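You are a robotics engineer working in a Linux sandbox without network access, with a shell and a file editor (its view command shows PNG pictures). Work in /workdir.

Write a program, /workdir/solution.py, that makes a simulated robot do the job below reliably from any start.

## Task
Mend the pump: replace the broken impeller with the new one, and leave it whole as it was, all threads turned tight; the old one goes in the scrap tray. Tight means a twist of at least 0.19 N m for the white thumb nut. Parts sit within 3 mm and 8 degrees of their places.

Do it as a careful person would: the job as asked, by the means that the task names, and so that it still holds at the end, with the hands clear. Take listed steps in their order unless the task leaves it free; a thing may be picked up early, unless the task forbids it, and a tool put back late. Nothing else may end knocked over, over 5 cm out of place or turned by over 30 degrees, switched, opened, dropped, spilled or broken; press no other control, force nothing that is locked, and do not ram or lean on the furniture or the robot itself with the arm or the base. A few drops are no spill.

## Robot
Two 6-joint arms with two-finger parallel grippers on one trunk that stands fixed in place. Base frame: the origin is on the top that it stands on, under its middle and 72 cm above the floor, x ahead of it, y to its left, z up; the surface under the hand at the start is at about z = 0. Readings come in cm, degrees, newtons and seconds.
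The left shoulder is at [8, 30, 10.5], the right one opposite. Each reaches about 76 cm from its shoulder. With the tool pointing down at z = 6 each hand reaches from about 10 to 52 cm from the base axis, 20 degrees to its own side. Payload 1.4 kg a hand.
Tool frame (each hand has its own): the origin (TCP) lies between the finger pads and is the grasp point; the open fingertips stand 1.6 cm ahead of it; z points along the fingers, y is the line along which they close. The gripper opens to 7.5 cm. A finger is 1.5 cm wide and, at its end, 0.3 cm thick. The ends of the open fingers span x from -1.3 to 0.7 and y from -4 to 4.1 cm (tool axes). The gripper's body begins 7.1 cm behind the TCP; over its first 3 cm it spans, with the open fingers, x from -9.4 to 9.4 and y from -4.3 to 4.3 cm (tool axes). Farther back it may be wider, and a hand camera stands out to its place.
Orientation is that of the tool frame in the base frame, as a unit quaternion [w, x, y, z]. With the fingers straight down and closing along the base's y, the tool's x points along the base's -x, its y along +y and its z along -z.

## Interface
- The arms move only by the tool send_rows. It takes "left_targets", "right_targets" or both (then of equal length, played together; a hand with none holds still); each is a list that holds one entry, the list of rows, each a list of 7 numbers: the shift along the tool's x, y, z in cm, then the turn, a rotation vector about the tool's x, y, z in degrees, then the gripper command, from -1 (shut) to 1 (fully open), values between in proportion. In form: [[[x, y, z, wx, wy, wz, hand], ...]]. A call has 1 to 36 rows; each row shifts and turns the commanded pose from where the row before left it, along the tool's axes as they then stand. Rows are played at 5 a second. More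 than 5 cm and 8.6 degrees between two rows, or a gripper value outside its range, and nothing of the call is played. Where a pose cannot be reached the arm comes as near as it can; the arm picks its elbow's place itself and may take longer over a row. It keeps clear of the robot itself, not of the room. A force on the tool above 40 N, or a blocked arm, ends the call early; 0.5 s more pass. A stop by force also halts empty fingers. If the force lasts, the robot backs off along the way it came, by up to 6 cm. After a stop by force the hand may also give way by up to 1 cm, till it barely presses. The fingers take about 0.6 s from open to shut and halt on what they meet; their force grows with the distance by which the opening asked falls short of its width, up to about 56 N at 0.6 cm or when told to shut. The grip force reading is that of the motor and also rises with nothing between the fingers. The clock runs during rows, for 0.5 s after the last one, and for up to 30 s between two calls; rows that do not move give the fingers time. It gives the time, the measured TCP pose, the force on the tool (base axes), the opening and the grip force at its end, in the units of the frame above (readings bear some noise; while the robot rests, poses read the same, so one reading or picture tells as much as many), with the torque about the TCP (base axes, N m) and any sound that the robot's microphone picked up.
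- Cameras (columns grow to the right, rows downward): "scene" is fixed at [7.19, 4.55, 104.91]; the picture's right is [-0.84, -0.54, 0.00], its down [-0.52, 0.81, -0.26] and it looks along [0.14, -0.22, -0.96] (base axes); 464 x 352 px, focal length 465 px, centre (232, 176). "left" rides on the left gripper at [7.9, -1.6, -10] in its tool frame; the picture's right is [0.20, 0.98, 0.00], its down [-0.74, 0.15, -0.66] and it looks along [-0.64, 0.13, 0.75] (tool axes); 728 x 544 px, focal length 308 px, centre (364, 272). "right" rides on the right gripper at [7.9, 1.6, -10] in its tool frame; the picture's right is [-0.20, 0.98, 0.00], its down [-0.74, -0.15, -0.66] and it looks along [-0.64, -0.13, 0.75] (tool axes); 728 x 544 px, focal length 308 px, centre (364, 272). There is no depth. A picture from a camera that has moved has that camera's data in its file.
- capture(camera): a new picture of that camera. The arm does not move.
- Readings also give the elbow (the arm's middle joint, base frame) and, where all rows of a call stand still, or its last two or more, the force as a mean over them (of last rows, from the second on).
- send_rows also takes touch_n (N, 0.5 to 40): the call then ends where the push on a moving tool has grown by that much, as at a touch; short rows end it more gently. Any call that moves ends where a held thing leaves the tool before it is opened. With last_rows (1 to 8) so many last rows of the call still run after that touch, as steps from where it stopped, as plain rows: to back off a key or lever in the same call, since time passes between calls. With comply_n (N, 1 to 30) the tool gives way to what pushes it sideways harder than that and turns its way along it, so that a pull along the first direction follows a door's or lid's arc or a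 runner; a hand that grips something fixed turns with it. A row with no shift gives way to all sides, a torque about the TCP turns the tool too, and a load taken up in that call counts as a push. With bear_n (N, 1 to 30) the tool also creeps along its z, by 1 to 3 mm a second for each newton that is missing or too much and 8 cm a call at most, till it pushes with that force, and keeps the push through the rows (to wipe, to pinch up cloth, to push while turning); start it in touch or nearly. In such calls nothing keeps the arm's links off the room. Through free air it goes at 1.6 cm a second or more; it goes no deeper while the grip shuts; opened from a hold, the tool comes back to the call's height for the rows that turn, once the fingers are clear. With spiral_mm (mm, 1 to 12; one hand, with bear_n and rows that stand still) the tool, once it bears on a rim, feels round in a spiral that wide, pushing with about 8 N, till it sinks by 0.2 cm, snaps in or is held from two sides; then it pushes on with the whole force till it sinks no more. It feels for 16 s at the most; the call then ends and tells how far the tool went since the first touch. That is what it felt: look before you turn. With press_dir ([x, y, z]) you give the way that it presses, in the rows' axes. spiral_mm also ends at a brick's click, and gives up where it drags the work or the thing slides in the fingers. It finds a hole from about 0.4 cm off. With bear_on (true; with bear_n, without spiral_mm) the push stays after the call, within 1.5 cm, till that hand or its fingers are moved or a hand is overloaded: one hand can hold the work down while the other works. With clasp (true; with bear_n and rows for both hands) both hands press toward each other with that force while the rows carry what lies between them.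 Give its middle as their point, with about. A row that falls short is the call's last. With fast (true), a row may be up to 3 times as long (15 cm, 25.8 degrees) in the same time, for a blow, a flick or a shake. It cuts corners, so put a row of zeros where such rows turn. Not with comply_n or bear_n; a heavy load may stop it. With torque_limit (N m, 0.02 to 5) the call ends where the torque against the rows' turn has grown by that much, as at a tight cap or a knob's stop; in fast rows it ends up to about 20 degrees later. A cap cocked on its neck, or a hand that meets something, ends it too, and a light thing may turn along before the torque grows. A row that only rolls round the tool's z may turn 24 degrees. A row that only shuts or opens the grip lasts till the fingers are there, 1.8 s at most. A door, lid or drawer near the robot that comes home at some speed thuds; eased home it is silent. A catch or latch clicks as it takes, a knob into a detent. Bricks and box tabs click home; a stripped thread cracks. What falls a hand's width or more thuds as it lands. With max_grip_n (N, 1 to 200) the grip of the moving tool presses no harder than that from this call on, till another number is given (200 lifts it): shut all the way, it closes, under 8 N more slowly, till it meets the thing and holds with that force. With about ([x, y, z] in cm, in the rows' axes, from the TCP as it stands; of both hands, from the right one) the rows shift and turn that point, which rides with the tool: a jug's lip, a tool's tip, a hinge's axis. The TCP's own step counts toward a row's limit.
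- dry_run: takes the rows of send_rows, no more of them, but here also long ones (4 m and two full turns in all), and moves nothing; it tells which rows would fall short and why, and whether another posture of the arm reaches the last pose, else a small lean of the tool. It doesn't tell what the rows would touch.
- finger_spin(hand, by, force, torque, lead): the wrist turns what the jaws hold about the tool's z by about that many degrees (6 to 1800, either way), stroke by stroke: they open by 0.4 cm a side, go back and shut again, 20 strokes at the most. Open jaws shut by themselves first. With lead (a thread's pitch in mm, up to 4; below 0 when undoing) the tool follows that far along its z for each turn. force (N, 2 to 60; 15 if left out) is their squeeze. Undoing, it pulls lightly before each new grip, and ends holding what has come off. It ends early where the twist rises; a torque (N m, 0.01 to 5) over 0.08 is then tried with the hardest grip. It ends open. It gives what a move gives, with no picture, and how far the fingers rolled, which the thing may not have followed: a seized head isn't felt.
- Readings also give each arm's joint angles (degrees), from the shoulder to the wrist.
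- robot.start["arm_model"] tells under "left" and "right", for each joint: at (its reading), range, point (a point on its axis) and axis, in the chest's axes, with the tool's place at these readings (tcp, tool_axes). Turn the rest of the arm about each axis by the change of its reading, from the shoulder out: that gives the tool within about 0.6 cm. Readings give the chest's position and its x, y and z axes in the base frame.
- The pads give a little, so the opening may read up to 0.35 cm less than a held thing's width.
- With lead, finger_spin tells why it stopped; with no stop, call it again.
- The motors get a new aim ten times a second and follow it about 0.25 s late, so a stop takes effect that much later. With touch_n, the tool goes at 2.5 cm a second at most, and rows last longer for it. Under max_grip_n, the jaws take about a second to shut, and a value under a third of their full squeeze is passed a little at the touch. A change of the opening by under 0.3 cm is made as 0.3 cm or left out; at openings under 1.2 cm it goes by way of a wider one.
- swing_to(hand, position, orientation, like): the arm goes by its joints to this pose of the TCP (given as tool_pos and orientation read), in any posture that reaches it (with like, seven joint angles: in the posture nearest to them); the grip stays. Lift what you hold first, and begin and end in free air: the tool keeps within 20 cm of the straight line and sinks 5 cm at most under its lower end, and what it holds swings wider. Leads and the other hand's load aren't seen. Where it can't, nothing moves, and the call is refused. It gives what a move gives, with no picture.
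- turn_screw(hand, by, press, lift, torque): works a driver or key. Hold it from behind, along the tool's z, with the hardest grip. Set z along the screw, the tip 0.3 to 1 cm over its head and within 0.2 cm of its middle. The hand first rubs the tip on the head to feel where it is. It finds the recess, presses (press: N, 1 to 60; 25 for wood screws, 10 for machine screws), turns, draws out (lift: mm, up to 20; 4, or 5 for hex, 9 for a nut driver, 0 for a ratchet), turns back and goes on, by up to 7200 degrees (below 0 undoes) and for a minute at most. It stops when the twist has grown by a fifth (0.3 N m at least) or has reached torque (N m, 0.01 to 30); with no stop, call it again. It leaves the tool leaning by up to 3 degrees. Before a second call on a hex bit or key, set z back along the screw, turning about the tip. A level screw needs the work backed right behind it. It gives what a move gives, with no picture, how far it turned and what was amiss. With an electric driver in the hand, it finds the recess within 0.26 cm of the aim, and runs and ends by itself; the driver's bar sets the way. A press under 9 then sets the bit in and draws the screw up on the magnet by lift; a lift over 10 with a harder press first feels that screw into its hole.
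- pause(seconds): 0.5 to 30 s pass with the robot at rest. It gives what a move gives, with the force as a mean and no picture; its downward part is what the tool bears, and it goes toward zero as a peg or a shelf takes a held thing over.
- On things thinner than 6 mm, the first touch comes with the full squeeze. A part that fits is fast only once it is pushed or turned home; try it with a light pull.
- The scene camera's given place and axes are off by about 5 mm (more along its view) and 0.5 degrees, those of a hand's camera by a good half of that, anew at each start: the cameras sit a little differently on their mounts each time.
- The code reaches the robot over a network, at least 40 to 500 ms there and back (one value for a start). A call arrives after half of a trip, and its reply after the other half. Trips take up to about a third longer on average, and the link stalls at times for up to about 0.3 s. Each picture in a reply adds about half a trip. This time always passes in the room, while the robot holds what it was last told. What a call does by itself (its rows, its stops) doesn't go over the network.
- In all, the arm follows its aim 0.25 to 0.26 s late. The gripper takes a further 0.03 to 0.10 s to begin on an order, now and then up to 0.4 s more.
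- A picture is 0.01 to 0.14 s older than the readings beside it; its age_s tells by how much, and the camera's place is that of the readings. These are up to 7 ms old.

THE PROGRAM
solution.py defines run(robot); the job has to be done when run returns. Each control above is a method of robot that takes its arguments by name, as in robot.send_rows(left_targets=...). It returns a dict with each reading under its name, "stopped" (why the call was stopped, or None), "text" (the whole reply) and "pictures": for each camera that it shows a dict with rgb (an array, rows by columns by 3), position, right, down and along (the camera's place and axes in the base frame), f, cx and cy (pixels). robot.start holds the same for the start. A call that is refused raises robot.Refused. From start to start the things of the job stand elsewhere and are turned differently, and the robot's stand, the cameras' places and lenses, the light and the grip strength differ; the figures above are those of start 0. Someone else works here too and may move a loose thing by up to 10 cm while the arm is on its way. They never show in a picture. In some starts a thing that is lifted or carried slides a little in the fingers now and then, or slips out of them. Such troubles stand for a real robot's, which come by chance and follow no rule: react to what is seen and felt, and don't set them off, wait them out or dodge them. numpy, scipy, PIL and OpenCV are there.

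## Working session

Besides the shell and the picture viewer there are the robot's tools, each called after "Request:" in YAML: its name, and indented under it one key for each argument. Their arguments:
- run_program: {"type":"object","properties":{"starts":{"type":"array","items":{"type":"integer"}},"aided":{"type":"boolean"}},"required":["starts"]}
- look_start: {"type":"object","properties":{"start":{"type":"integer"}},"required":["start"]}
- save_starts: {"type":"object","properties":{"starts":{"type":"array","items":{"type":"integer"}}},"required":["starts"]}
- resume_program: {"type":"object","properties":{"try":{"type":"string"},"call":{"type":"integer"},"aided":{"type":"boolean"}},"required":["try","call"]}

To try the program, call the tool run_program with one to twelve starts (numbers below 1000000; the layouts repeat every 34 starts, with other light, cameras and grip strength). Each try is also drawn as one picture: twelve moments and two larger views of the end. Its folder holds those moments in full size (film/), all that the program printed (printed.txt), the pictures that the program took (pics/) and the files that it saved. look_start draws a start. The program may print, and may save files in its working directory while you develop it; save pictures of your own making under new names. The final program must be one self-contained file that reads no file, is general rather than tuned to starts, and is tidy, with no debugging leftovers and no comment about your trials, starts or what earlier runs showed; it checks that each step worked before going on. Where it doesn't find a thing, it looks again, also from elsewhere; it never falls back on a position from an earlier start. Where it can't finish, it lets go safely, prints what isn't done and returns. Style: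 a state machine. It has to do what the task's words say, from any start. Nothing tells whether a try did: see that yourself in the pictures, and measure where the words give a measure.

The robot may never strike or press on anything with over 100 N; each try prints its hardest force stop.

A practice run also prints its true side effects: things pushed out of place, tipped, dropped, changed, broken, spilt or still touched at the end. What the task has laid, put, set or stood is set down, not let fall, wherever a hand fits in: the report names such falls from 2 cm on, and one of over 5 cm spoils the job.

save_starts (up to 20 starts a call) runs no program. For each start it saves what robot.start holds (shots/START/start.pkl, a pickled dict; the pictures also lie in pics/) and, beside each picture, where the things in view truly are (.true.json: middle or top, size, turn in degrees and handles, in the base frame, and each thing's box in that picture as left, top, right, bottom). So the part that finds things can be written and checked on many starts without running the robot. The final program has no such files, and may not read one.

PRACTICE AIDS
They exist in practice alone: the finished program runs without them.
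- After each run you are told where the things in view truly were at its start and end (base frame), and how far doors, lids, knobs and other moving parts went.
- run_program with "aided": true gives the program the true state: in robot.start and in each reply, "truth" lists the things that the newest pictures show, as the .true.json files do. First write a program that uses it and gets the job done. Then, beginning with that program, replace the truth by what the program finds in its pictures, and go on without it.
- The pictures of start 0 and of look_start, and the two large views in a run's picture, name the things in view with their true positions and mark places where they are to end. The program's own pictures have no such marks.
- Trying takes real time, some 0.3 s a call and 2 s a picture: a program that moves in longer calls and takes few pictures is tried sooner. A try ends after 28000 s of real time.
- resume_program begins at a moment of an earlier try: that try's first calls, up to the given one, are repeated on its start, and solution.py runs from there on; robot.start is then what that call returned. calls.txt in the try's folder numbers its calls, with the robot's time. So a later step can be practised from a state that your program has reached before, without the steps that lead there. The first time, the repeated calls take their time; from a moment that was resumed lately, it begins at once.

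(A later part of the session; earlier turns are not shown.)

```bash
cd /workdir; wc -l src/*.py; cat src/a_geometry.py src/d_arm.py
```

```text
  112 src/a_geometry.py
  316 src/b_vision.py
   96 src/c_shapes.py
  210 src/d_arm.py
  245 src/e_bench.py
  240 src/f1_mover.py
  240 src/f2_handler.py
  332 src/f3_fitter.py
  244 src/g_job.py
 2035 total
from contextlib import contextmanager, suppress
from functools import cached_property
from itertools import product
from typing import NamedTuple

import cv2
import numpy as np
from scipy.spatial.distance import cdist
from scipy.spatial.transform import Rotation


# ---------------------------------------------------------------- geometry
# Lengths are in cm, angles in degrees, poses are 4 x 4 matrices.

def pose(position=(0, 0, 0), turn=(0, 0, 0)):
    """The pose with this position and this rotation vector."""
    T = np.eye(4)
    T[:3, :3] = Rotation.from_rotvec(np.radians(turn)).as_matrix()
    T[:3, 3] = position
    return T


def upright(x, y, z, yaw=0.0):
    return pose((x, y, z), (0, 0, yaw))


def inv(T):
    out = np.eye(4)
    out[:3, :3] = T[:3, :3].T
    out[:3, 3] = -T[:3, :3].T @ T[:3, 3]
    return out


def apply(T, points):
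    return np.asarray(points, float) @ T[:3, :3].T + T[:3, 3]


def turn_of(T):
    return np.degrees(Rotation.from_matrix(T[:3, :3]).as_rotvec())


def yaw_of(T):
    return float(np.degrees(np.arctan2(T[1, 0] - T[0, 1], T[0, 0] + T[1, 1])))


def tilt_of(T):
    return float(np.degrees(np.arccos(np.clip(T[2, 2], -1, 1))))


def wrap(angle, period=360.0):
    return (angle + period / 2) % period - period / 2


def bearing(vector):
    return float(np.degrees(np.arctan2(vector[1], vector[0])))


def polar(radius, angle):
    return radius * np.array([np.cos(np.radians(angle)), np.sin(np.radians(angle))])


def shifted(T, shift):
    """T moved along the base's axes."""
    return pose(shift) @ T


def displaced(T, step, about):
    """T shifted by step[:3] and turned by step[3:], in the base's axes, about one of its own points."""
    point = apply(T, about)
    return pose(point + step[:3], step[3:]) @ pose(-point) @ T


def displacement(A, B, about):
    """The step by which A is displaced to B."""
    return np.concatenate([apply(B, about) - apply(A, about), turn_of(B @ inv(A))])


def offset(A, B):
    """Shift and turn that take A to B, in A's axes."""
    D = inv(A) @ B
    return np.concatenate([D[:3, 3], turn_of(D)])


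def norm(vector):
    return float(np.linalg.norm(vector))


FLIP = pose(turn=(0, 180, 0))


def pointing_down(x, y, z, yaw):
    """A tool pose with the fingers down; the hand's camera looks out along the bearing yaw."""
    return upright(x, y, z, yaw) @ FLIP


def leaning(lean):
    """The tool leaning out by this angle, with its pads round the z axis and its tips at z = 0."""
    c, s = polar(1, lean)
    return pose((-0.1 * c - 1.1 * s, 0, 1.6 * c + max(0.6 * s, -0.45 * s)), (0, -lean, 0)) @ FLIP


def gripping(x, y, z, yaw, lean=15):
    """A tool pose with the pads round the upright line (x, y) and the tips at height z.

    The usual lean keeps the fingers' slanted backs clear of the pump and eases the wrist.
    """
    return upright(x, y, z, yaw) @ leaning(lean)


LEANING = gripping(0, 0, 0, 0)


# ---------------------------------------------------------------- an arm

class Trouble(Exception):
    """A step did not work."""


class Moved(Trouble):
    """The pump or a tray is not where it was."""


class Arm:
    """One arm. Its methods take true poses; pictures of level things correct its readings."""

    JOINTS = (0, 1, 3, 4, 5, 6)

    def __init__(self, robot, side):
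        self.robot, self.side = robot, side
        self.mirror = 1 if side == "right" else -1
        model = robot.start["arm_model"][side]
        chest = np.array(robot.start["chest position"], float)
        self.home = np.array(model["at"], float)[list(self.JOINTS)]
        self.limits = np.array(model["range"], float)[list(self.JOINTS)]
        self.axes = np.array(model["axis"], float)[list(self.JOINTS)]
        self.pivots = np.array(model["point"], float)[list(self.JOINTS)] + chest
        turn = Rotation.from_matrix(np.array(model["tool_axes"], float).T).as_rotvec()
        self.home_tool = pose(chest + model["tcp"], np.degrees(turn))
        self.base = self.pivots[0, :2]
        self.errors = np.zeros(12)  # each joint's offset, and its sag under the hand's weight
        self.sightings = []
        self.note(robot.start)
        self.command = self.read.copy()
        self.hand = 1.0
        self.given_mount = inv(self.read) @ camera_pose(robot.start["pictures"][side])
        self.mount = None  # the camera's pose on the hand, once it has been measured

    # ---- readings and kinematics

    def note(self, reply):
        self.reply = reply
        w, x, y, z = reply[self.side + "_orientation"]
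        self.read = pose(reply[self.side + "_tool_pos"], np.degrees(Rotation.from_quat([x, y, z, w]).as_rotvec()))
        self.joints = np.array(reply[self.side + "_joint angles"], float)[list(self.JOINTS)]
        self.gap = reply[self.side + "_finger_gap"]
        self.force = np.array(reply[self.side + "_force"], float)
        self.torque = np.array(reply[self.side + "_wrist_torque"], float)
        return reply

    def chain(self, joints):
        """The tool's pose, and the joints' axes and pivots, at these joint angles."""
        T, axes, pivots = np.eye(4), [], []
        for axis, pivot, angle in zip(self.axes, self.pivots, joints - self.home):
            axes.append(T[:3, :3] @ axis)
            pivots.append(apply(T, pivot))
            T = T @ pose(pivot, axis * angle) @ pose(-pivot)
        return T @ self.home_tool, np.array(axes), np.array(pivots)

    def sensitivity(self, joints, point):
        """How a point on the tool shifts and turns for each unit of self.errors."""
        tool, axes, pivots = self.chain(joints)
        motion = np.vstack([np.radians(np.cross(axes, point - pivots)).T, axes.T])
        load = (np.cross(apply(tool, (-3, 0, -11)) - pivots, (0, 0, -1)) * axes).sum(1) / 30
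        return np.hstack([motion, motion * load])

    def correction(self, joints):
        """What takes a read pose to the true one at these joint angles."""
        tcp = self.chain(joints)[0][:3, 3]
        error = self.sensitivity(joints, tcp) @ self.errors
        return pose(tcp + error[:3], error[3:]) @ pose(-tcp)

    @property
    def tool(self):
        return self.correction(self.joints) @ self.read

    def solve(self, target):
        """The joint angles, elbow up, whose reading is the target; None if out of reach."""
        wrist = apply(target, (-4.3, 0, -13))[:2] - self.base
        swing = bearing(wrist) * self.axes[0, 2]
        roll = wrap(bearing(wrist) - bearing(-target[:2, 0]))
        joints = np.array([swing, 2.0 * (norm(wrist) - 27), 90 - 1.5 * (norm(wrist) - 30), 75, 90, roll])
        for _ in range(25):
            tool, axes, pivots = self.chain(joints)
            error = np.concatenate([target[:3, 3] - tool[:3, 3], turn_of(target @ inv(tool))])
            if norm(error) < 0.01:
                return joints
            motion = np.vstack([np.radians(np.cross(axes, tool[:3, 3] - pivots)).T, axes.T])
            step = np.linalg.solve(motion.T @ motion + 1e-4 * np.eye(6), motion.T @ error)
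            joints = joints + step * min(1.0, 20 / np.abs(step).max())
        return None

    def as_read(self, target):
        """The reading at which the tool truly is at the target, and its joint angles."""
        joints = self.solve(target)
        if joints is None:
            return inv(self.correction(self.joints)) @ target, None
        goal = inv(self.correction(joints)) @ target
        return goal, self.solve(goal)

    def margin(self, joints):
        """Degrees to the nearest joint stop."""
        return float(np.minimum(joints - self.limits[:, 0], self.limits[:, 1] - joints).min())

    def body(self, joints):
        """Spheres (x, y, z, radius) that take in the arm and its hand, all but the fingers."""
        tool, _, pivots = self.chain(joints)
        pieces = ((np.linspace(pivots[1], pivots[2], 5), 4.0), (np.linspace(pivots[2], pivots[3], 9), 4.0),
                  (pivots[4:], 6.0), (apply(tool, HAND), 1.5))
        return np.vstack([np.insert(points, 3, radius, axis=1) for points, radius in pieces])

    def learn(self, view, outline, place, floor, anchored=False):
        """Fit the joints' errors to all sightings of things that stand level on a floor of known height.

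        Anchored sightings are all of one thing in one place. Corrects the view, and gives the place anew.
        """
        middle = pose(outline.middle)
        noise = np.array([0.12, 0.12, 0.06 + 0.2 / outline.size, 2.2 / outline.size, 2.2 / outline.size, 0.5])
        weights = np.array([anchored, anchored, 1, 1, 1, anchored]) / noise
        self.sightings.append((view.joints, inv(view.correction) @ place @ middle, floor + middle[2, 3], weights))
        rows = [np.diag(1 / np.array([1.5] * 6 + [0.2, 1.0, 1.5, 1.5, 0.7, 0.3] + [3.0, 3.0, 6.0]))]
        values = [np.zeros(15)]
        for joints, seen, height, weights in self.sightings:
            first = self.sightings[0][1] if weights[0] else seen
            level = upright(*first[:2, 3], height, yaw_of(first))
            slope = np.hstack([self.sensitivity(joints, seen[:3, 3]), -np.eye(6)[:, [0, 1, 5]]])
            rows.append(slope * weights[:, None])
            values.append(np.concatenate([(level - seen)[:3, 3], turn_of(level @ inv(seen))]) * weights)
        self.errors = np.linalg.lstsq(np.vstack(rows), np.concatenate(values), rcond=None)[0][:12]
        change = self.correction(view.joints) @ inv(view.correction)
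        view.camera, view.tool, view.correction = change @ view.camera, change @ view.tool, change @ view.correction
        return change @ place

    # ---- pictures

    def look(self):
        picture = self.robot.capture(camera=self.side)["pictures"][self.side]
        self.read = camera_pose(picture) @ inv(self.given_mount)
        view = View(picture, self.tool @ self.mount, self.tool, self.gap)
        view.joints, view.correction = self.joints, self.correction(self.joints)
        return view

    def prospect(self, tool):
        """What a picture would take in from this tool pose."""
        return View(self.robot.start["pictures"][self.side], tool @ self.mount, tool, 7.5)

    def find_fingers(self):
        """Measure how the camera sits on the hand, from the open fingers' outline."""
        picture = self.robot.capture(camera=self.side)["pictures"][self.side]
        given = self.given_mount
        view = View(picture, given)
        steps = [(*(given[:3, 2] * d), 0, 0, 0) for d in np.arange(-0.9, 1, 0.3)]
        shape = finger_outline(self.mirror)
        fit = view.find(shape, np.eye(4), (0.5, 0.5, 0.5, 0.01, 0.01, 0.01), 19, steps)
        log("fingers", (round(fit.score, 2), fit.place[:3, 3]))
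        if fit.score > 0.7:
            self.mount = shifted(given, -fit.place[:3, 3])

    # ---- motion

    def rows(self, steps, shift, turn):
        """Rows from the present command on. A step is a pose, an opening (float) or a wait (int)."""
        rows, here, hand = [], self.command, self.hand
        for step in steps:
            if isinstance(step, int):
                rows += [[0.0] * 6 + [hand]] * step
            elif isinstance(step, float):
                hand = round(float(np.clip(step / 3.75 - 1, -1, 1)), 2)
                rows.append([0.0] * 6 + [hand])
            else:
                start, whole = here, offset(here, self.as_read(step)[0])
                count = int(np.ceil(max(norm(whole[:3]) / shift, norm(whole[3:]) / turn, 1e-6)))
                for k in range(1, count + 1):
                    row = np.round(offset(here, start @ pose(whole[:3] * k / count, whole[3:] * k / count)), 2)
                    rows.append([*map(float, row), hand])
                    here = here @ pose(row[:3], row[3:])
        return rows

    def go(self, *steps, shift=3.0, turn=8.0, **options):
        """Play the steps, with straight lines between poses; gives why it stopped, or None."""
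        rows = self.rows(steps, shift, turn)
        if turn > 8.5:
            options["fast"] = True
        for first in range(0, len(rows), 36):
            part = rows[first:first + 36]
            reply = self.note(self.robot.send_rows(**{self.side + "_targets": [part]}, **options))
            for row in part:
                self.command = self.command @ pose(row[:3], row[3:6])
            self.hand = part[-1][6]
            stop = reply["stopped"] or next((key for key in reply if "out of reach" in key), None)
            if stop or {"bear_n", "comply_n"} & set(options):
                self.command = self.read.copy()
            if stop:
                return stop
        return None

    @property
    def aim(self):
        """The true pose that the present command stands for."""
        return self.correction(self.joints) @ self.command

    def settle(self, target, within=0.06, lean=0.7, tries=6):
        """Correct the command until the tool rests at the target."""
        for _ in range(tries):
            error = offset(self.tool, target)
            away = target[:3, 3] - self.tool[:3, 3]
            if norm(away[:2]) < within and abs(away[2]) < 2 * within and norm(error[3:]) < lean:
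                break
            aim = self.aim @ pose(0.7 * error[:3], 0.5 * error[3:])
            if norm((aim - self.tool)[:3, 3]) > 2.2 or self.go(aim, 3):
                raise Trouble(f"the {self.side} hand is held up")
```

```bash
cd /workdir; cat src/b_vision.py src/c_shapes.py
```

```text
# ---------------------------------------------------------------- outlines in pictures

class Outline:
    """Points and tangents along a thing's edges, and upright cylinders that may hide them."""

    def __init__(self, middle=0.0):
        self.points = np.zeros((0, 3))
        self.tangents = np.zeros((0, 3))
        self.flanks = np.zeros(0)  # how far a point stands aside from its axis, as seen by the eye
        self.solids = []
        self.middle = np.array([0, 0, middle], float)

    @property
    def size(self):
        return float(np.linalg.norm(self.points - self.middle, axis=1).mean())

    def add(self, points, tangents, flanks=0.0):
        self.points = np.vstack([self.points, points])
        self.tangents = np.vstack([self.tangents, tangents])
        self.flanks = np.concatenate([self.flanks, np.zeros(len(points)) + flanks])
        return self

    def ring(self, centre, radius, count, arc=(0, 360)):
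        a = np.radians(arc[0] + (np.arange(count) + 0.5) / count * (arc[1] - arc[0]))
        rim = np.stack([np.cos(a), np.sin(a), 0 * a], 1)
        return self.add(np.add(centre, radius * rim), np.cross([0, 0, 1], rim))

    def line(self, a, b, count, flank=0.0):
        a, b = np.array(a, float), np.array(b, float)
        t = (np.arange(count)[:, None] + 0.5) / count
        return self.add(a + t * (b - a), np.tile((b - a) / norm(b - a), (count, 1)), flank)

    def box(self, x0, x1, y0, y1, z, spacing, corner=0.0):
        for y in (y0, y1):
            self.line((x0 + corner, y, z), (x1 - corner, y, z), int((x1 - x0) / spacing))
        for x in (x0, x1):
            self.line((x, y0 + corner, z), (x, y1 - corner, z), int((y1 - y0) / spacing))
        return self

    def solid(self, x, y, radius, low, high):
        self.solids.append((x, y, radius, low, high))
        return self

    def pillar(self, x, y, radius, low, high, count):
        """An upright cylinder and its two flanks."""
        for flank in (-radius, radius):
            self.line((x, y, low), (x, y, high), count, flank)
        return self.solid(x, y, radius - 0.04, low, high)

    def join(self, other, place, edges=True):
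        if edges:
            self.add(apply(place, other.points), other.tangents @ place[:3, :3].T, other.flanks)
        for x, y, radius, low, high in other.solids:
            x, y, z = apply(place, (x, y, 0))
            self.solid(x, y, radius, low + z, high + z)
        return self

    def seen_from(self, eye):
        sight = eye[:2] - self.points[:, :2]
        reach = np.maximum(np.linalg.norm(sight, axis=1), 1e-6)
        sine = np.clip(self.flanks / reach, -1, 1)[:, None]
        aside = (sight[:, ::-1] * (-1, 1) * np.sqrt(1 - sine ** 2) + sight * sine) / reach[:, None]
        return self.points + np.pad(aside * self.flanks[:, None], ((0, 0), (0, 1)))


def behind_cylinders(points, eye, solids):
    sight = eye - points
    hidden = np.zeros(len(points), bool)
    flat = sight[:, :2]
    rise = np.where(np.abs(sight[:, 2]) < 1e-6, 1e-6, sight[:, 2])
    for x, y, radius, low, high in solids:
        levels = (low - points[:, 2]) / rise, (high - points[:, 2]) / rise
        first, last = np.maximum(np.minimum(*levels), 0.003), np.minimum(np.maximum(*levels), 1.0)
        start = points[:, :2] - (x, y)
        t = -(start * flat).sum(1) / ((flat * flat).sum(1) + 1e-9)
        t = np.clip(t, first, np.maximum(first, last))
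        hidden |= (last > first) & (np.linalg.norm(start + t[:, None] * flat, axis=1) < radius)
    return hidden


def behind_fingers(points, eye, gap):
    """Which points (tool axes) the fingers or the gripper's body hide from the eye."""
    hidden = np.zeros(len(points), bool)
    sight = eye - points
    pieces = [[(0, 0, 1, -6.3), (1, 0, 0, 1.5)]]
    for side in (-1, 1):
        common = [(1, 0, 0, 0.7), (0, -side, 0, 0.05 - gap / 2), (0, 0, 1, 1.7), (-1, 0, 0.95, 2.1)]
        pieces.append(common + [(0, side, 0.2, gap / 2 + 0.66)])
        pieces.append(common + [(0, side, 0.43, gap / 2 + 0.36), (0, 0, 1, -0.8)])
    for planes in pieces:
        planes = np.array(planes, float)
        room = planes[:, 3] - points @ planes[:, :3].T
        rate = sight @ planes[:, :3].T
        t = room / np.where(np.abs(rate) < 1e-9, 1e-9, rate)
        enter = np.where(rate < 0, t, 0).max(1)
        leave = np.where(rate >= 0, t, 1).min(1)
        hidden |= leave > np.maximum(enter, 0) + 0.002
    return hidden


class Fit(NamedTuple):
    place: np.ndarray
    count: int      # of the outline's points that are in view
    score: float    # the share of them that lie on edges
    support: float  # the same, weighted by how near and clear the edges are


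def best_of(fits):
    return max(fits, key=lambda fit: fit.support)


class View:
    """A picture with its camera's pose; for a hand's camera also the tool's pose and opening."""

    def __init__(self, picture, camera=None, tool=None, gap=None):
        self.rgb = np.ascontiguousarray(picture["rgb"])
        self.camera = camera_pose(picture) if camera is None else camera
        self.tool, self.gap = tool, gap
        self.f = picture["f"]
        self.centre = np.array([picture["cx"], picture["cy"]]) - 0.5
        self.size = np.array(self.rgb.shape[1::-1])

    @cached_property
    def smooth(self):
        return cv2.GaussianBlur(self.rgb.astype(np.float32), (0, 0), 0.8)

    @cached_property
    def slopes(self):
        toned = 16 * np.sqrt(self.smooth + 12)
        return cv2.Sobel(toned, cv2.CV_32F, 1, 0) / 8, cv2.Sobel(toned, cv2.CV_32F, 0, 1) / 8

    @property
    def eye(self):
        return self.camera[:3, 3]

    def project(self, points):
        q = (np.asarray(points) - self.eye) @ self.camera[:3, :3]
        return self.centre + self.f * q[..., :2] / np.maximum(q[..., 2:], 0.1)

    def ray(self, pixels):
        q = (np.asarray(pixels, float) - self.centre) / self.f
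        return np.concatenate([q, np.ones(q.shape[:-1] + (1,))], -1) @ self.camera[:3, :3].T

    def shows(self, points):
        """Which points lie in the picture and clear of the hand."""
        pixels = self.project(points)
        seen = ((pixels > 3) & (pixels < self.size - 4)).all(1)
        if self.tool is not None:
            back = inv(self.tool)
            seen &= ~behind_fingers(apply(back, points), apply(back, self.eye), self.gap)
        return seen

    def hues(self, points):
        """The logarithms of red to green and of blue to green at a list or grid of points."""
        pixels = self.project(points).astype(np.float32)
        colours = np.log(cv2.remap(self.smooth, pixels.reshape(len(pixels), -1, 2), None, cv2.INTER_LINEAR) + 10)
        return (colours[..., ::2] - colours[..., 1:2]).reshape(pixels.shape)

    def trace(self, outline, place):
        """The visible points of an outline: their places, pixels and normals in the picture."""
        eye = apply(inv(place), self.eye)
        points = outline.seen_from(eye)
        seen = self.shows(apply(place, points)) & ~behind_cylinders(points, eye, outline.solids)
        points = points[seen]
        pixels = self.project(apply(place, points))
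        along = self.project(apply(place, points + 0.01 * outline.tangents[seen])) - pixels
        along /= np.linalg.norm(along, axis=1, keepdims=True) + 1e-12
        return points, pixels, along[:, ::-1] * (-1, 1)

    @cached_property
    def edge_maps(self):
        """For twelve directions: how clear an edge lies within a pixel or two."""
        gx, gy = self.slopes
        xx, yy, xy = (gx * gx).mean(2), (gy * gy).mean(2), (gx * gy).mean(2)
        maps = []
        for angle in range(0, 180, 15):
            c, s = polar(1, angle).astype(np.float32)
            across = np.maximum(c * c * xx + 2 * c * s * xy + s * s * yy, 0)
            edge = np.maximum(np.sqrt(across) - 1.5 * np.sqrt(np.maximum(xx + yy - across, 0)), 0)
            edge = cv2.dilate(edge / (edge + 3.5), np.ones((3, 3), np.uint8))
            maps.append(cv2.GaussianBlur(edge, (0, 0), 1.5))
        return np.array(maps)

    def nearest_edges(self, pixels, normals, reach):
        """How far along each normal the likeliest edge lies, and how clear it is (0 to 1)."""
        steps = np.arange(-reach - 0.5, reach + 0.51, 0.5)
        grid = (pixels[:, None] + steps[:, None] * normals[:, None]).astype(np.float32)
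        gx, gy = (cv2.remap(g, grid, None, cv2.INTER_CUBIC) for g in self.slopes)
        nx, ny = normals[:, 0, None, None], normals[:, 1, None, None]
        across = np.sqrt(((gx * nx + gy * ny) ** 2).mean(2))
        along = np.sqrt(((gy * nx - gx * ny) ** 2).mean(2))
        mid = across[:, 1:-1]
        peak = (mid >= across[:, :-2]) & (mid > across[:, 2:]) & (mid > 2 * along[:, 1:-1]) & (mid > 1.2)
        merit = peak * mid / (mid + 5) * np.exp(-(steps[1:-1] / reach) ** 2)
        best, rows = merit.argmax(1) + 1, np.arange(len(pixels))
        a, b, c = (across[rows, best + k] for k in (-1, 0, 1))
        between = np.clip(0.5 * (a - c) / (a - 2 * b + c - 1e-9), -1, 1)
        return steps[best] + 0.5 * between, (merit.max(1) > 0) * b / (b + 5)

    def refine(self, outline, place, prior, sigma, reaches=(4, 3, 2, 1.5)):
        """Draw an outline onto the picture's edges; sigma is how far it may lie from the prior."""
        stiffness = 1 / np.square(sigma)
        small = np.array([1e-3] * 3 + [1e-2] * 3)
        for reach in reaches:
            points, pixels, normals = self.trace(outline, place)
            if len(points) < 8:
                break
            away, weight = self.nearest_edges(pixels, normals, reach)
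            goal = pixels + away[:, None] * normals

            def miss(T):
                return ((self.project(apply(T, points)) - goal) * normals).sum(1)

            slope = np.stack([(miss(displaced(place, d, outline.middle)) - miss(place)) / d.sum()
                              for d in np.diag(small)], 1)
            for _ in range(4):
                error = miss(place)
                w = weight / (1 + (error / (0.35 * reach)) ** 2) ** 2
                drift = displacement(prior, place, outline.middle)
                step = np.linalg.solve(slope.T @ (slope * w[:, None]) + np.diag(stiffness),
                                       -slope.T @ (w * error) - stiffness * drift)
                place = displaced(place, step, outline.middle)
        return self.judge(outline, place)

    def judge(self, outline, place):
        _, pixels, normals = self.trace(outline, place)
        if len(pixels) < 8:
            return Fit(place, 0, 0.0, 0.0)
        away, weight = self.nearest_edges(pixels, normals, 1.5)
        score = float(np.mean((weight > 0) & (np.abs(away) < 1.0)))
        return Fit(place, len(pixels), score, float(np.mean(np.sqrt(weight) * np.exp(-away ** 2))))

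    def candidates(self, outline, guesses, reach, least=12):
        """Slide the outline over the picture from each guess; the best poses come first."""
        reach, stride = int(reach), 2 if reach > 20 else 1
        maps = np.pad(self.edge_maps, ((0, 0), (reach, reach), (reach, reach)))
        found = []
        for guess in guesses:
            _, pixels, normals = self.trace(outline, guess)
            if len(pixels) < 12:
                continue
            bins = np.round(np.arctan2(normals[:, 1], normals[:, 0]) * 12 / np.pi).astype(int) % 12
            total = sum(maps[k, y:y + 2 * reach + 1:stride, x:x + 2 * reach + 1:stride]
                        for k, (x, y) in zip(bins, np.round(pixels).astype(int))) / max(len(pixels), least)
            row, column = np.unravel_index(total.argmax(), total.shape)
            middle = apply(guess, outline.middle)
            ray, sight = self.ray(self.project(middle) + stride * np.array([column, row]) - reach), middle - self.eye
            plane = np.array([0, 0, -1]) if -sight[2] > 0.4 * norm(sight) else sight  # the normal of what it slides in
            moved = ray * (plane @ sight) / max(plane @ ray, 1e-3)
            found.append((float(total[row, column]), shifted(guess, moved - sight)))
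        return [place for _, place in sorted(found, key=lambda item: -item[0])]

    def find(self, outline, prior, sigma, reach, variants=((0,) * 6,), tries=4):
        """The best fit of an outline within reach pixels of the prior and its variants."""
        guesses = [displaced(prior, np.array(v, float), outline.middle) for v in variants]
        starts = self.candidates(outline, guesses, reach)[:tries]
        if 0 < reach < 20:
            starts.append(prior)
        fits = [self.refine(outline, start, prior, sigma) for start in starts]
        return self.polish(outline, best_of(fits or [self.judge(outline, prior)]), prior, sigma)

    def polish(self, outline, fit, prior, sigma):
        """Start afresh from poses close to a fit for as long as that finds a better one."""
        hop = np.minimum([0, 0, 0.3] + [7 / outline.size] * 3, sigma)
        hops = np.vstack([np.diag(hop)[2:], hop * [(0, 0, a, b, c, 0) for a in (-1, 0, 1) for b in (-1, 1) for c in (-1, 1)],
                          -np.diag(hop)[2:]])
        for _ in range(4):
            starts = self.candidates(outline, [displaced(fit.place, step, outline.middle) for step in hops], 5)[:5]
            better = best_of([fit] + [self.refine(outline, start, prior, sigma, (2.5, 2, 1.5)) for start in starts])
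            if better.support < fit.support + 0.005:
                break
            fit = better
        return fit

    def locate(self, outline, prior, least, turns=(0,)):
        """Fit a level thing near its prior pose; the search widens while the fit scores under least."""
        fit = self.find(outline, prior, (1, 1, 0.3, 1.5, 1.5, 4), 14, spread_over(yaw=turns), 6)
        for reach, heights, tilts in ((60, (-0.6, 0, 0.6), (-1.5, 1.5)),
                                      (130, np.linspace(-1.4, 1.4, 5), (-4.5, -1.5, 1.5, 4.5))):
            if fit.score < least:
                steps = spread_over(heights, tilts, turns if len(turns) > 1 else (-4, 0, 4))
                fit = best_of([fit, self.find(outline, prior, (3, 3, heights[-1], 5, 5, 5), reach, steps, 10)])
        return fit

    def hunt(self, outline, spots, spacing, attitudes, sigma, tries, alike=12):
        """Fits anywhere near the spots, in any of the attitudes and no more than alike in one place; the best first."""
        guesses = [shifted(attitude, spot) for spot in spots for attitude in attitudes]
        reach = min(0.6 * spacing * self.f / min((norm(self.eye - spot) for spot in spots), default=1), 60)
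        starts, middles = [], np.zeros((0, 3))
        for start in self.candidates(outline, guesses, reach, 0.4 * len(outline.points)):
            middle = apply(start, outline.middle)
            if len(starts) < tries and (np.linalg.norm(middles - middle, axis=1) < 1.5).sum() < alike:
                starts, middles = starts + [start], np.vstack([middles, middle])
        return sorted((self.refine(outline, start, start, sigma) for start in starts), key=lambda fit: -fit.support)


def grid(xs, ys, spacing):
    """Points on the table."""
    return [np.array([x, y, 0.0]) for x in np.arange(xs[0], xs[1] + 0.1, spacing)
            for y in np.arange(ys[0], ys[1] + 0.1, spacing)]


def turned(yaws):
    return [upright(0, 0, 0, yaw) for yaw in yaws]


def camera_pose(picture):
    axes = np.array([picture["right"], picture["down"], picture["along"]], float).T
    return pose(picture["position"], np.degrees(Rotation.from_matrix(axes).as_rotvec()))


def spread_over(z=(0,), tilt=(0,), yaw=(0,)):
    """Steps for View.find: every mix of these heights, tilts and turns."""
    return [(0, 0, dz, a, b, c) for dz in z for a in tilt for b in tilt for c in yaw]


# ---------------------------------------------------------------- the shapes of the things
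# Each part has its origin under its middle. The pump's origin is on the table, under its shaft.

STUDS = [polar(5.4, angle) for angle in (90, 210, 330)]
RIM, COVER_SEAT, NUT_SEAT, CAP_SEAT, IMPELLER_SEAT = 7.82, 7.9, 8.5, 9.5, 6.5

FINGER_EDGES = [  # of the open right hand, as its camera sees them; the left is its mirror image
    ((0.69, -5.59, -4.08), (0.68, -4.44, -1.36), 21), ((0.60, -4.28, -0.19), (0.62, -3.99, 1.29), 6),
    ((0.46, -4.05, 1.70), (0.59, -3.78, 1.44), 3), ((0.41, -3.74, 1.49), (-0.11, -3.73, 1.45), 3),
    ((-0.60, -3.71, 1.30), (-4.04, -3.92, -2.33), 26), ((-4.76, 3.97, -3.11), (-0.72, 3.76, 1.37), 34),
    ((-0.30, 3.82, 1.65), (0.34, 3.83, 1.63), 3), ((0.59, 3.92, 1.42), (0.54, 4.06, 1.65), 3),
    ((0.54, 4.11, 1.21), (0.55, 4.37, -0.27), 6), ((0.57, 4.62, -1.42), (0.56, 6.04, -4.82), 29)]


def finger_outline(mirror):
    shape = Outline()
    for a, b, count in FINGER_EDGES:
        shape.line(np.multiply(a, (1, mirror, 1)), np.multiply(b, (1, mirror, 1)), count)
    return shape


def finger_points(gap):
    """Points on the fingers at this opening, in the tool's axes."""
    return np.array([(x, side * (gap / 2 + y), z) for z, thick in ((1.6, 0.35), (0.5, 0.6), (-1, 0.9), (-3.5, 1.9))
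                     for x in np.linspace(0.95 * z - 2.1, 0.6, 3) for y in (0, thick) for side in (-1, 1)])


def hand_points():
    """Points on the outside of the hand, its camera and its wrist, in the tool's axes."""
    body = [(x, y, -7.1) for x in np.linspace(-9.4, 3, 7) for y in np.linspace(-4.5, 4.5, 5)]
    camera = [(x, y, z) for x, z in ((6, -8), (9.5, -8.4), (11, -10.5), (8, -13)) for y in (-3.7, -1.2, 1.2, 3.7)]
    wrist = [(-9, y, -14) for y in (-4, 0, 4)]
    return np.array(body + camera + wrist, float)


HAND = hand_points()


def nut_outline():
    shape = Outline(1.0).ring((0, 0, 1.5), 1.26, 30).ring((0, 0, 1.5), 0.29, 10)  # top and hole
    shape.ring((0, 0, 0.48), 1.26, 26).pillar(0, 0, 1.27, 0.5, 1.45, 3)  # grip
    return shape.ring((0, 0, 0), 0.65, 16).ring((0, 0, 0), 0.29, 10).pillar(0, 0, 0.65, 0.04, 0.45, 2)  # neck


def cap_outline():
    shape = Outline(0.75).ring((0, 0, 1.5), 0.67, 24).ring((0, 0, 0.02), 0.825, 28).ring((0, 0, 0.02), 0.3, 12)
    return shape.pillar(0, 0, 0.825, 0.06, 1.25, 7).solid(0, 0, 0.62, 1.2, 1.46)


def impeller_outline(vanes):
    shape = Outline(1.5).ring((0, 0, 0.3), 2.9, 60).solid(0, 0, 0.85, 0, 1.4)  # disc
    shape.ring((0, 0, 3), 0.89, 20).ring((0, 0, 3), 0.42, 10).pillar(0, 0, 0.89, 1.4, 2.9, 6)  # hub
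    vane = Outline()
    for y in (-0.13, 0.13):
        vane.line((1.0, y, 1.13), (2.8, y, 1.05), 6)
    for place in turned(vanes):
        shape.join(vane, place)
    return shape


def cover_outline():
    shape = Outline(1.5).ring((0, 0, 4.18), 1.73, 30).ring((0, 0, 4.18), 1.37, 30)  # spout
    third = Outline().ring((0, 0, 0.58), 4.1, 20, (15, 105)).ring((5.4, 0, 0.58), 0.365, 8)  # rim and lug
    for y in (-0.91, 0.91):
        third.line((4.1, y, 0.58), (6.3, y, 0.58), 8)
    third.line((6.3, -0.91, 0.58), (6.3, 0.91, 0.58), 5).solid(4.6, 0, 0.9, 0, 0.5).solid(5.5, 0, 0.9, 0, 0.5)
    for place in turned(map(bearing, STUDS)):
        shape.join(third, place)
    return shape.solid(0, 0, 4.04, 0, 0.55).solid(0, 0, 1.68, 0, 4.12)


def body_outline(uncovered):
    shape = Outline(8.0).box(-8.4, 8.4, -6.67, 6.67, 0.75, 0.5)  # base plate
    third = Outline().solid(5.3, 0, 0.95, 6.6, 7.75)
    if uncovered:  # the housing's rim, its lugs and their studs
        z = RIM
        shape.ring((0, 0, z), 3.5, 54)
        third.ring((0, 0, z), 4.06, 14, (19, 101)).pillar(5.4, 0, 0.3, 8.0, 8.9, 3)
        for way in (-1, 1):
            third.line((4, 1.15 * way, z), (5.78, 0.87 * way, z), 7)
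            third.line((5.78, 0.87 * way, z), (6.27, 0.38 * way, z), 2)
        third.line((6.27, -0.38, z), (6.27, 0.38, z), 2)
    for place in turned(map(bearing, STUDS)):
        shape.join(third, place)
    return shape.solid(0, 0, 3.95, 5, 7.75).solid(4.5, 0, 3.2, 0, 5).solid(0, 0, 0.4, 7, 10.3)


def leaflet_outline():
    """The leaflet stands on its lower edge, along y, and leans away along x."""
    sheet = Outline().line((0, -21, 0), (0, 21, 0), 70).line((29.7, -21, 0), (29.7, 21, 0), 20)
    for y in (-21, 21):
        sheet.line((0, y, 0), (29.7, y, 0), 24)
    sheet.box(1.5, 11.8, -19.7, -6.9, 0, 0.6)  # a dark panel printed on it
    return Outline().join(sheet, pose((0, 0, 0.2), (0, -62, 0)))
```

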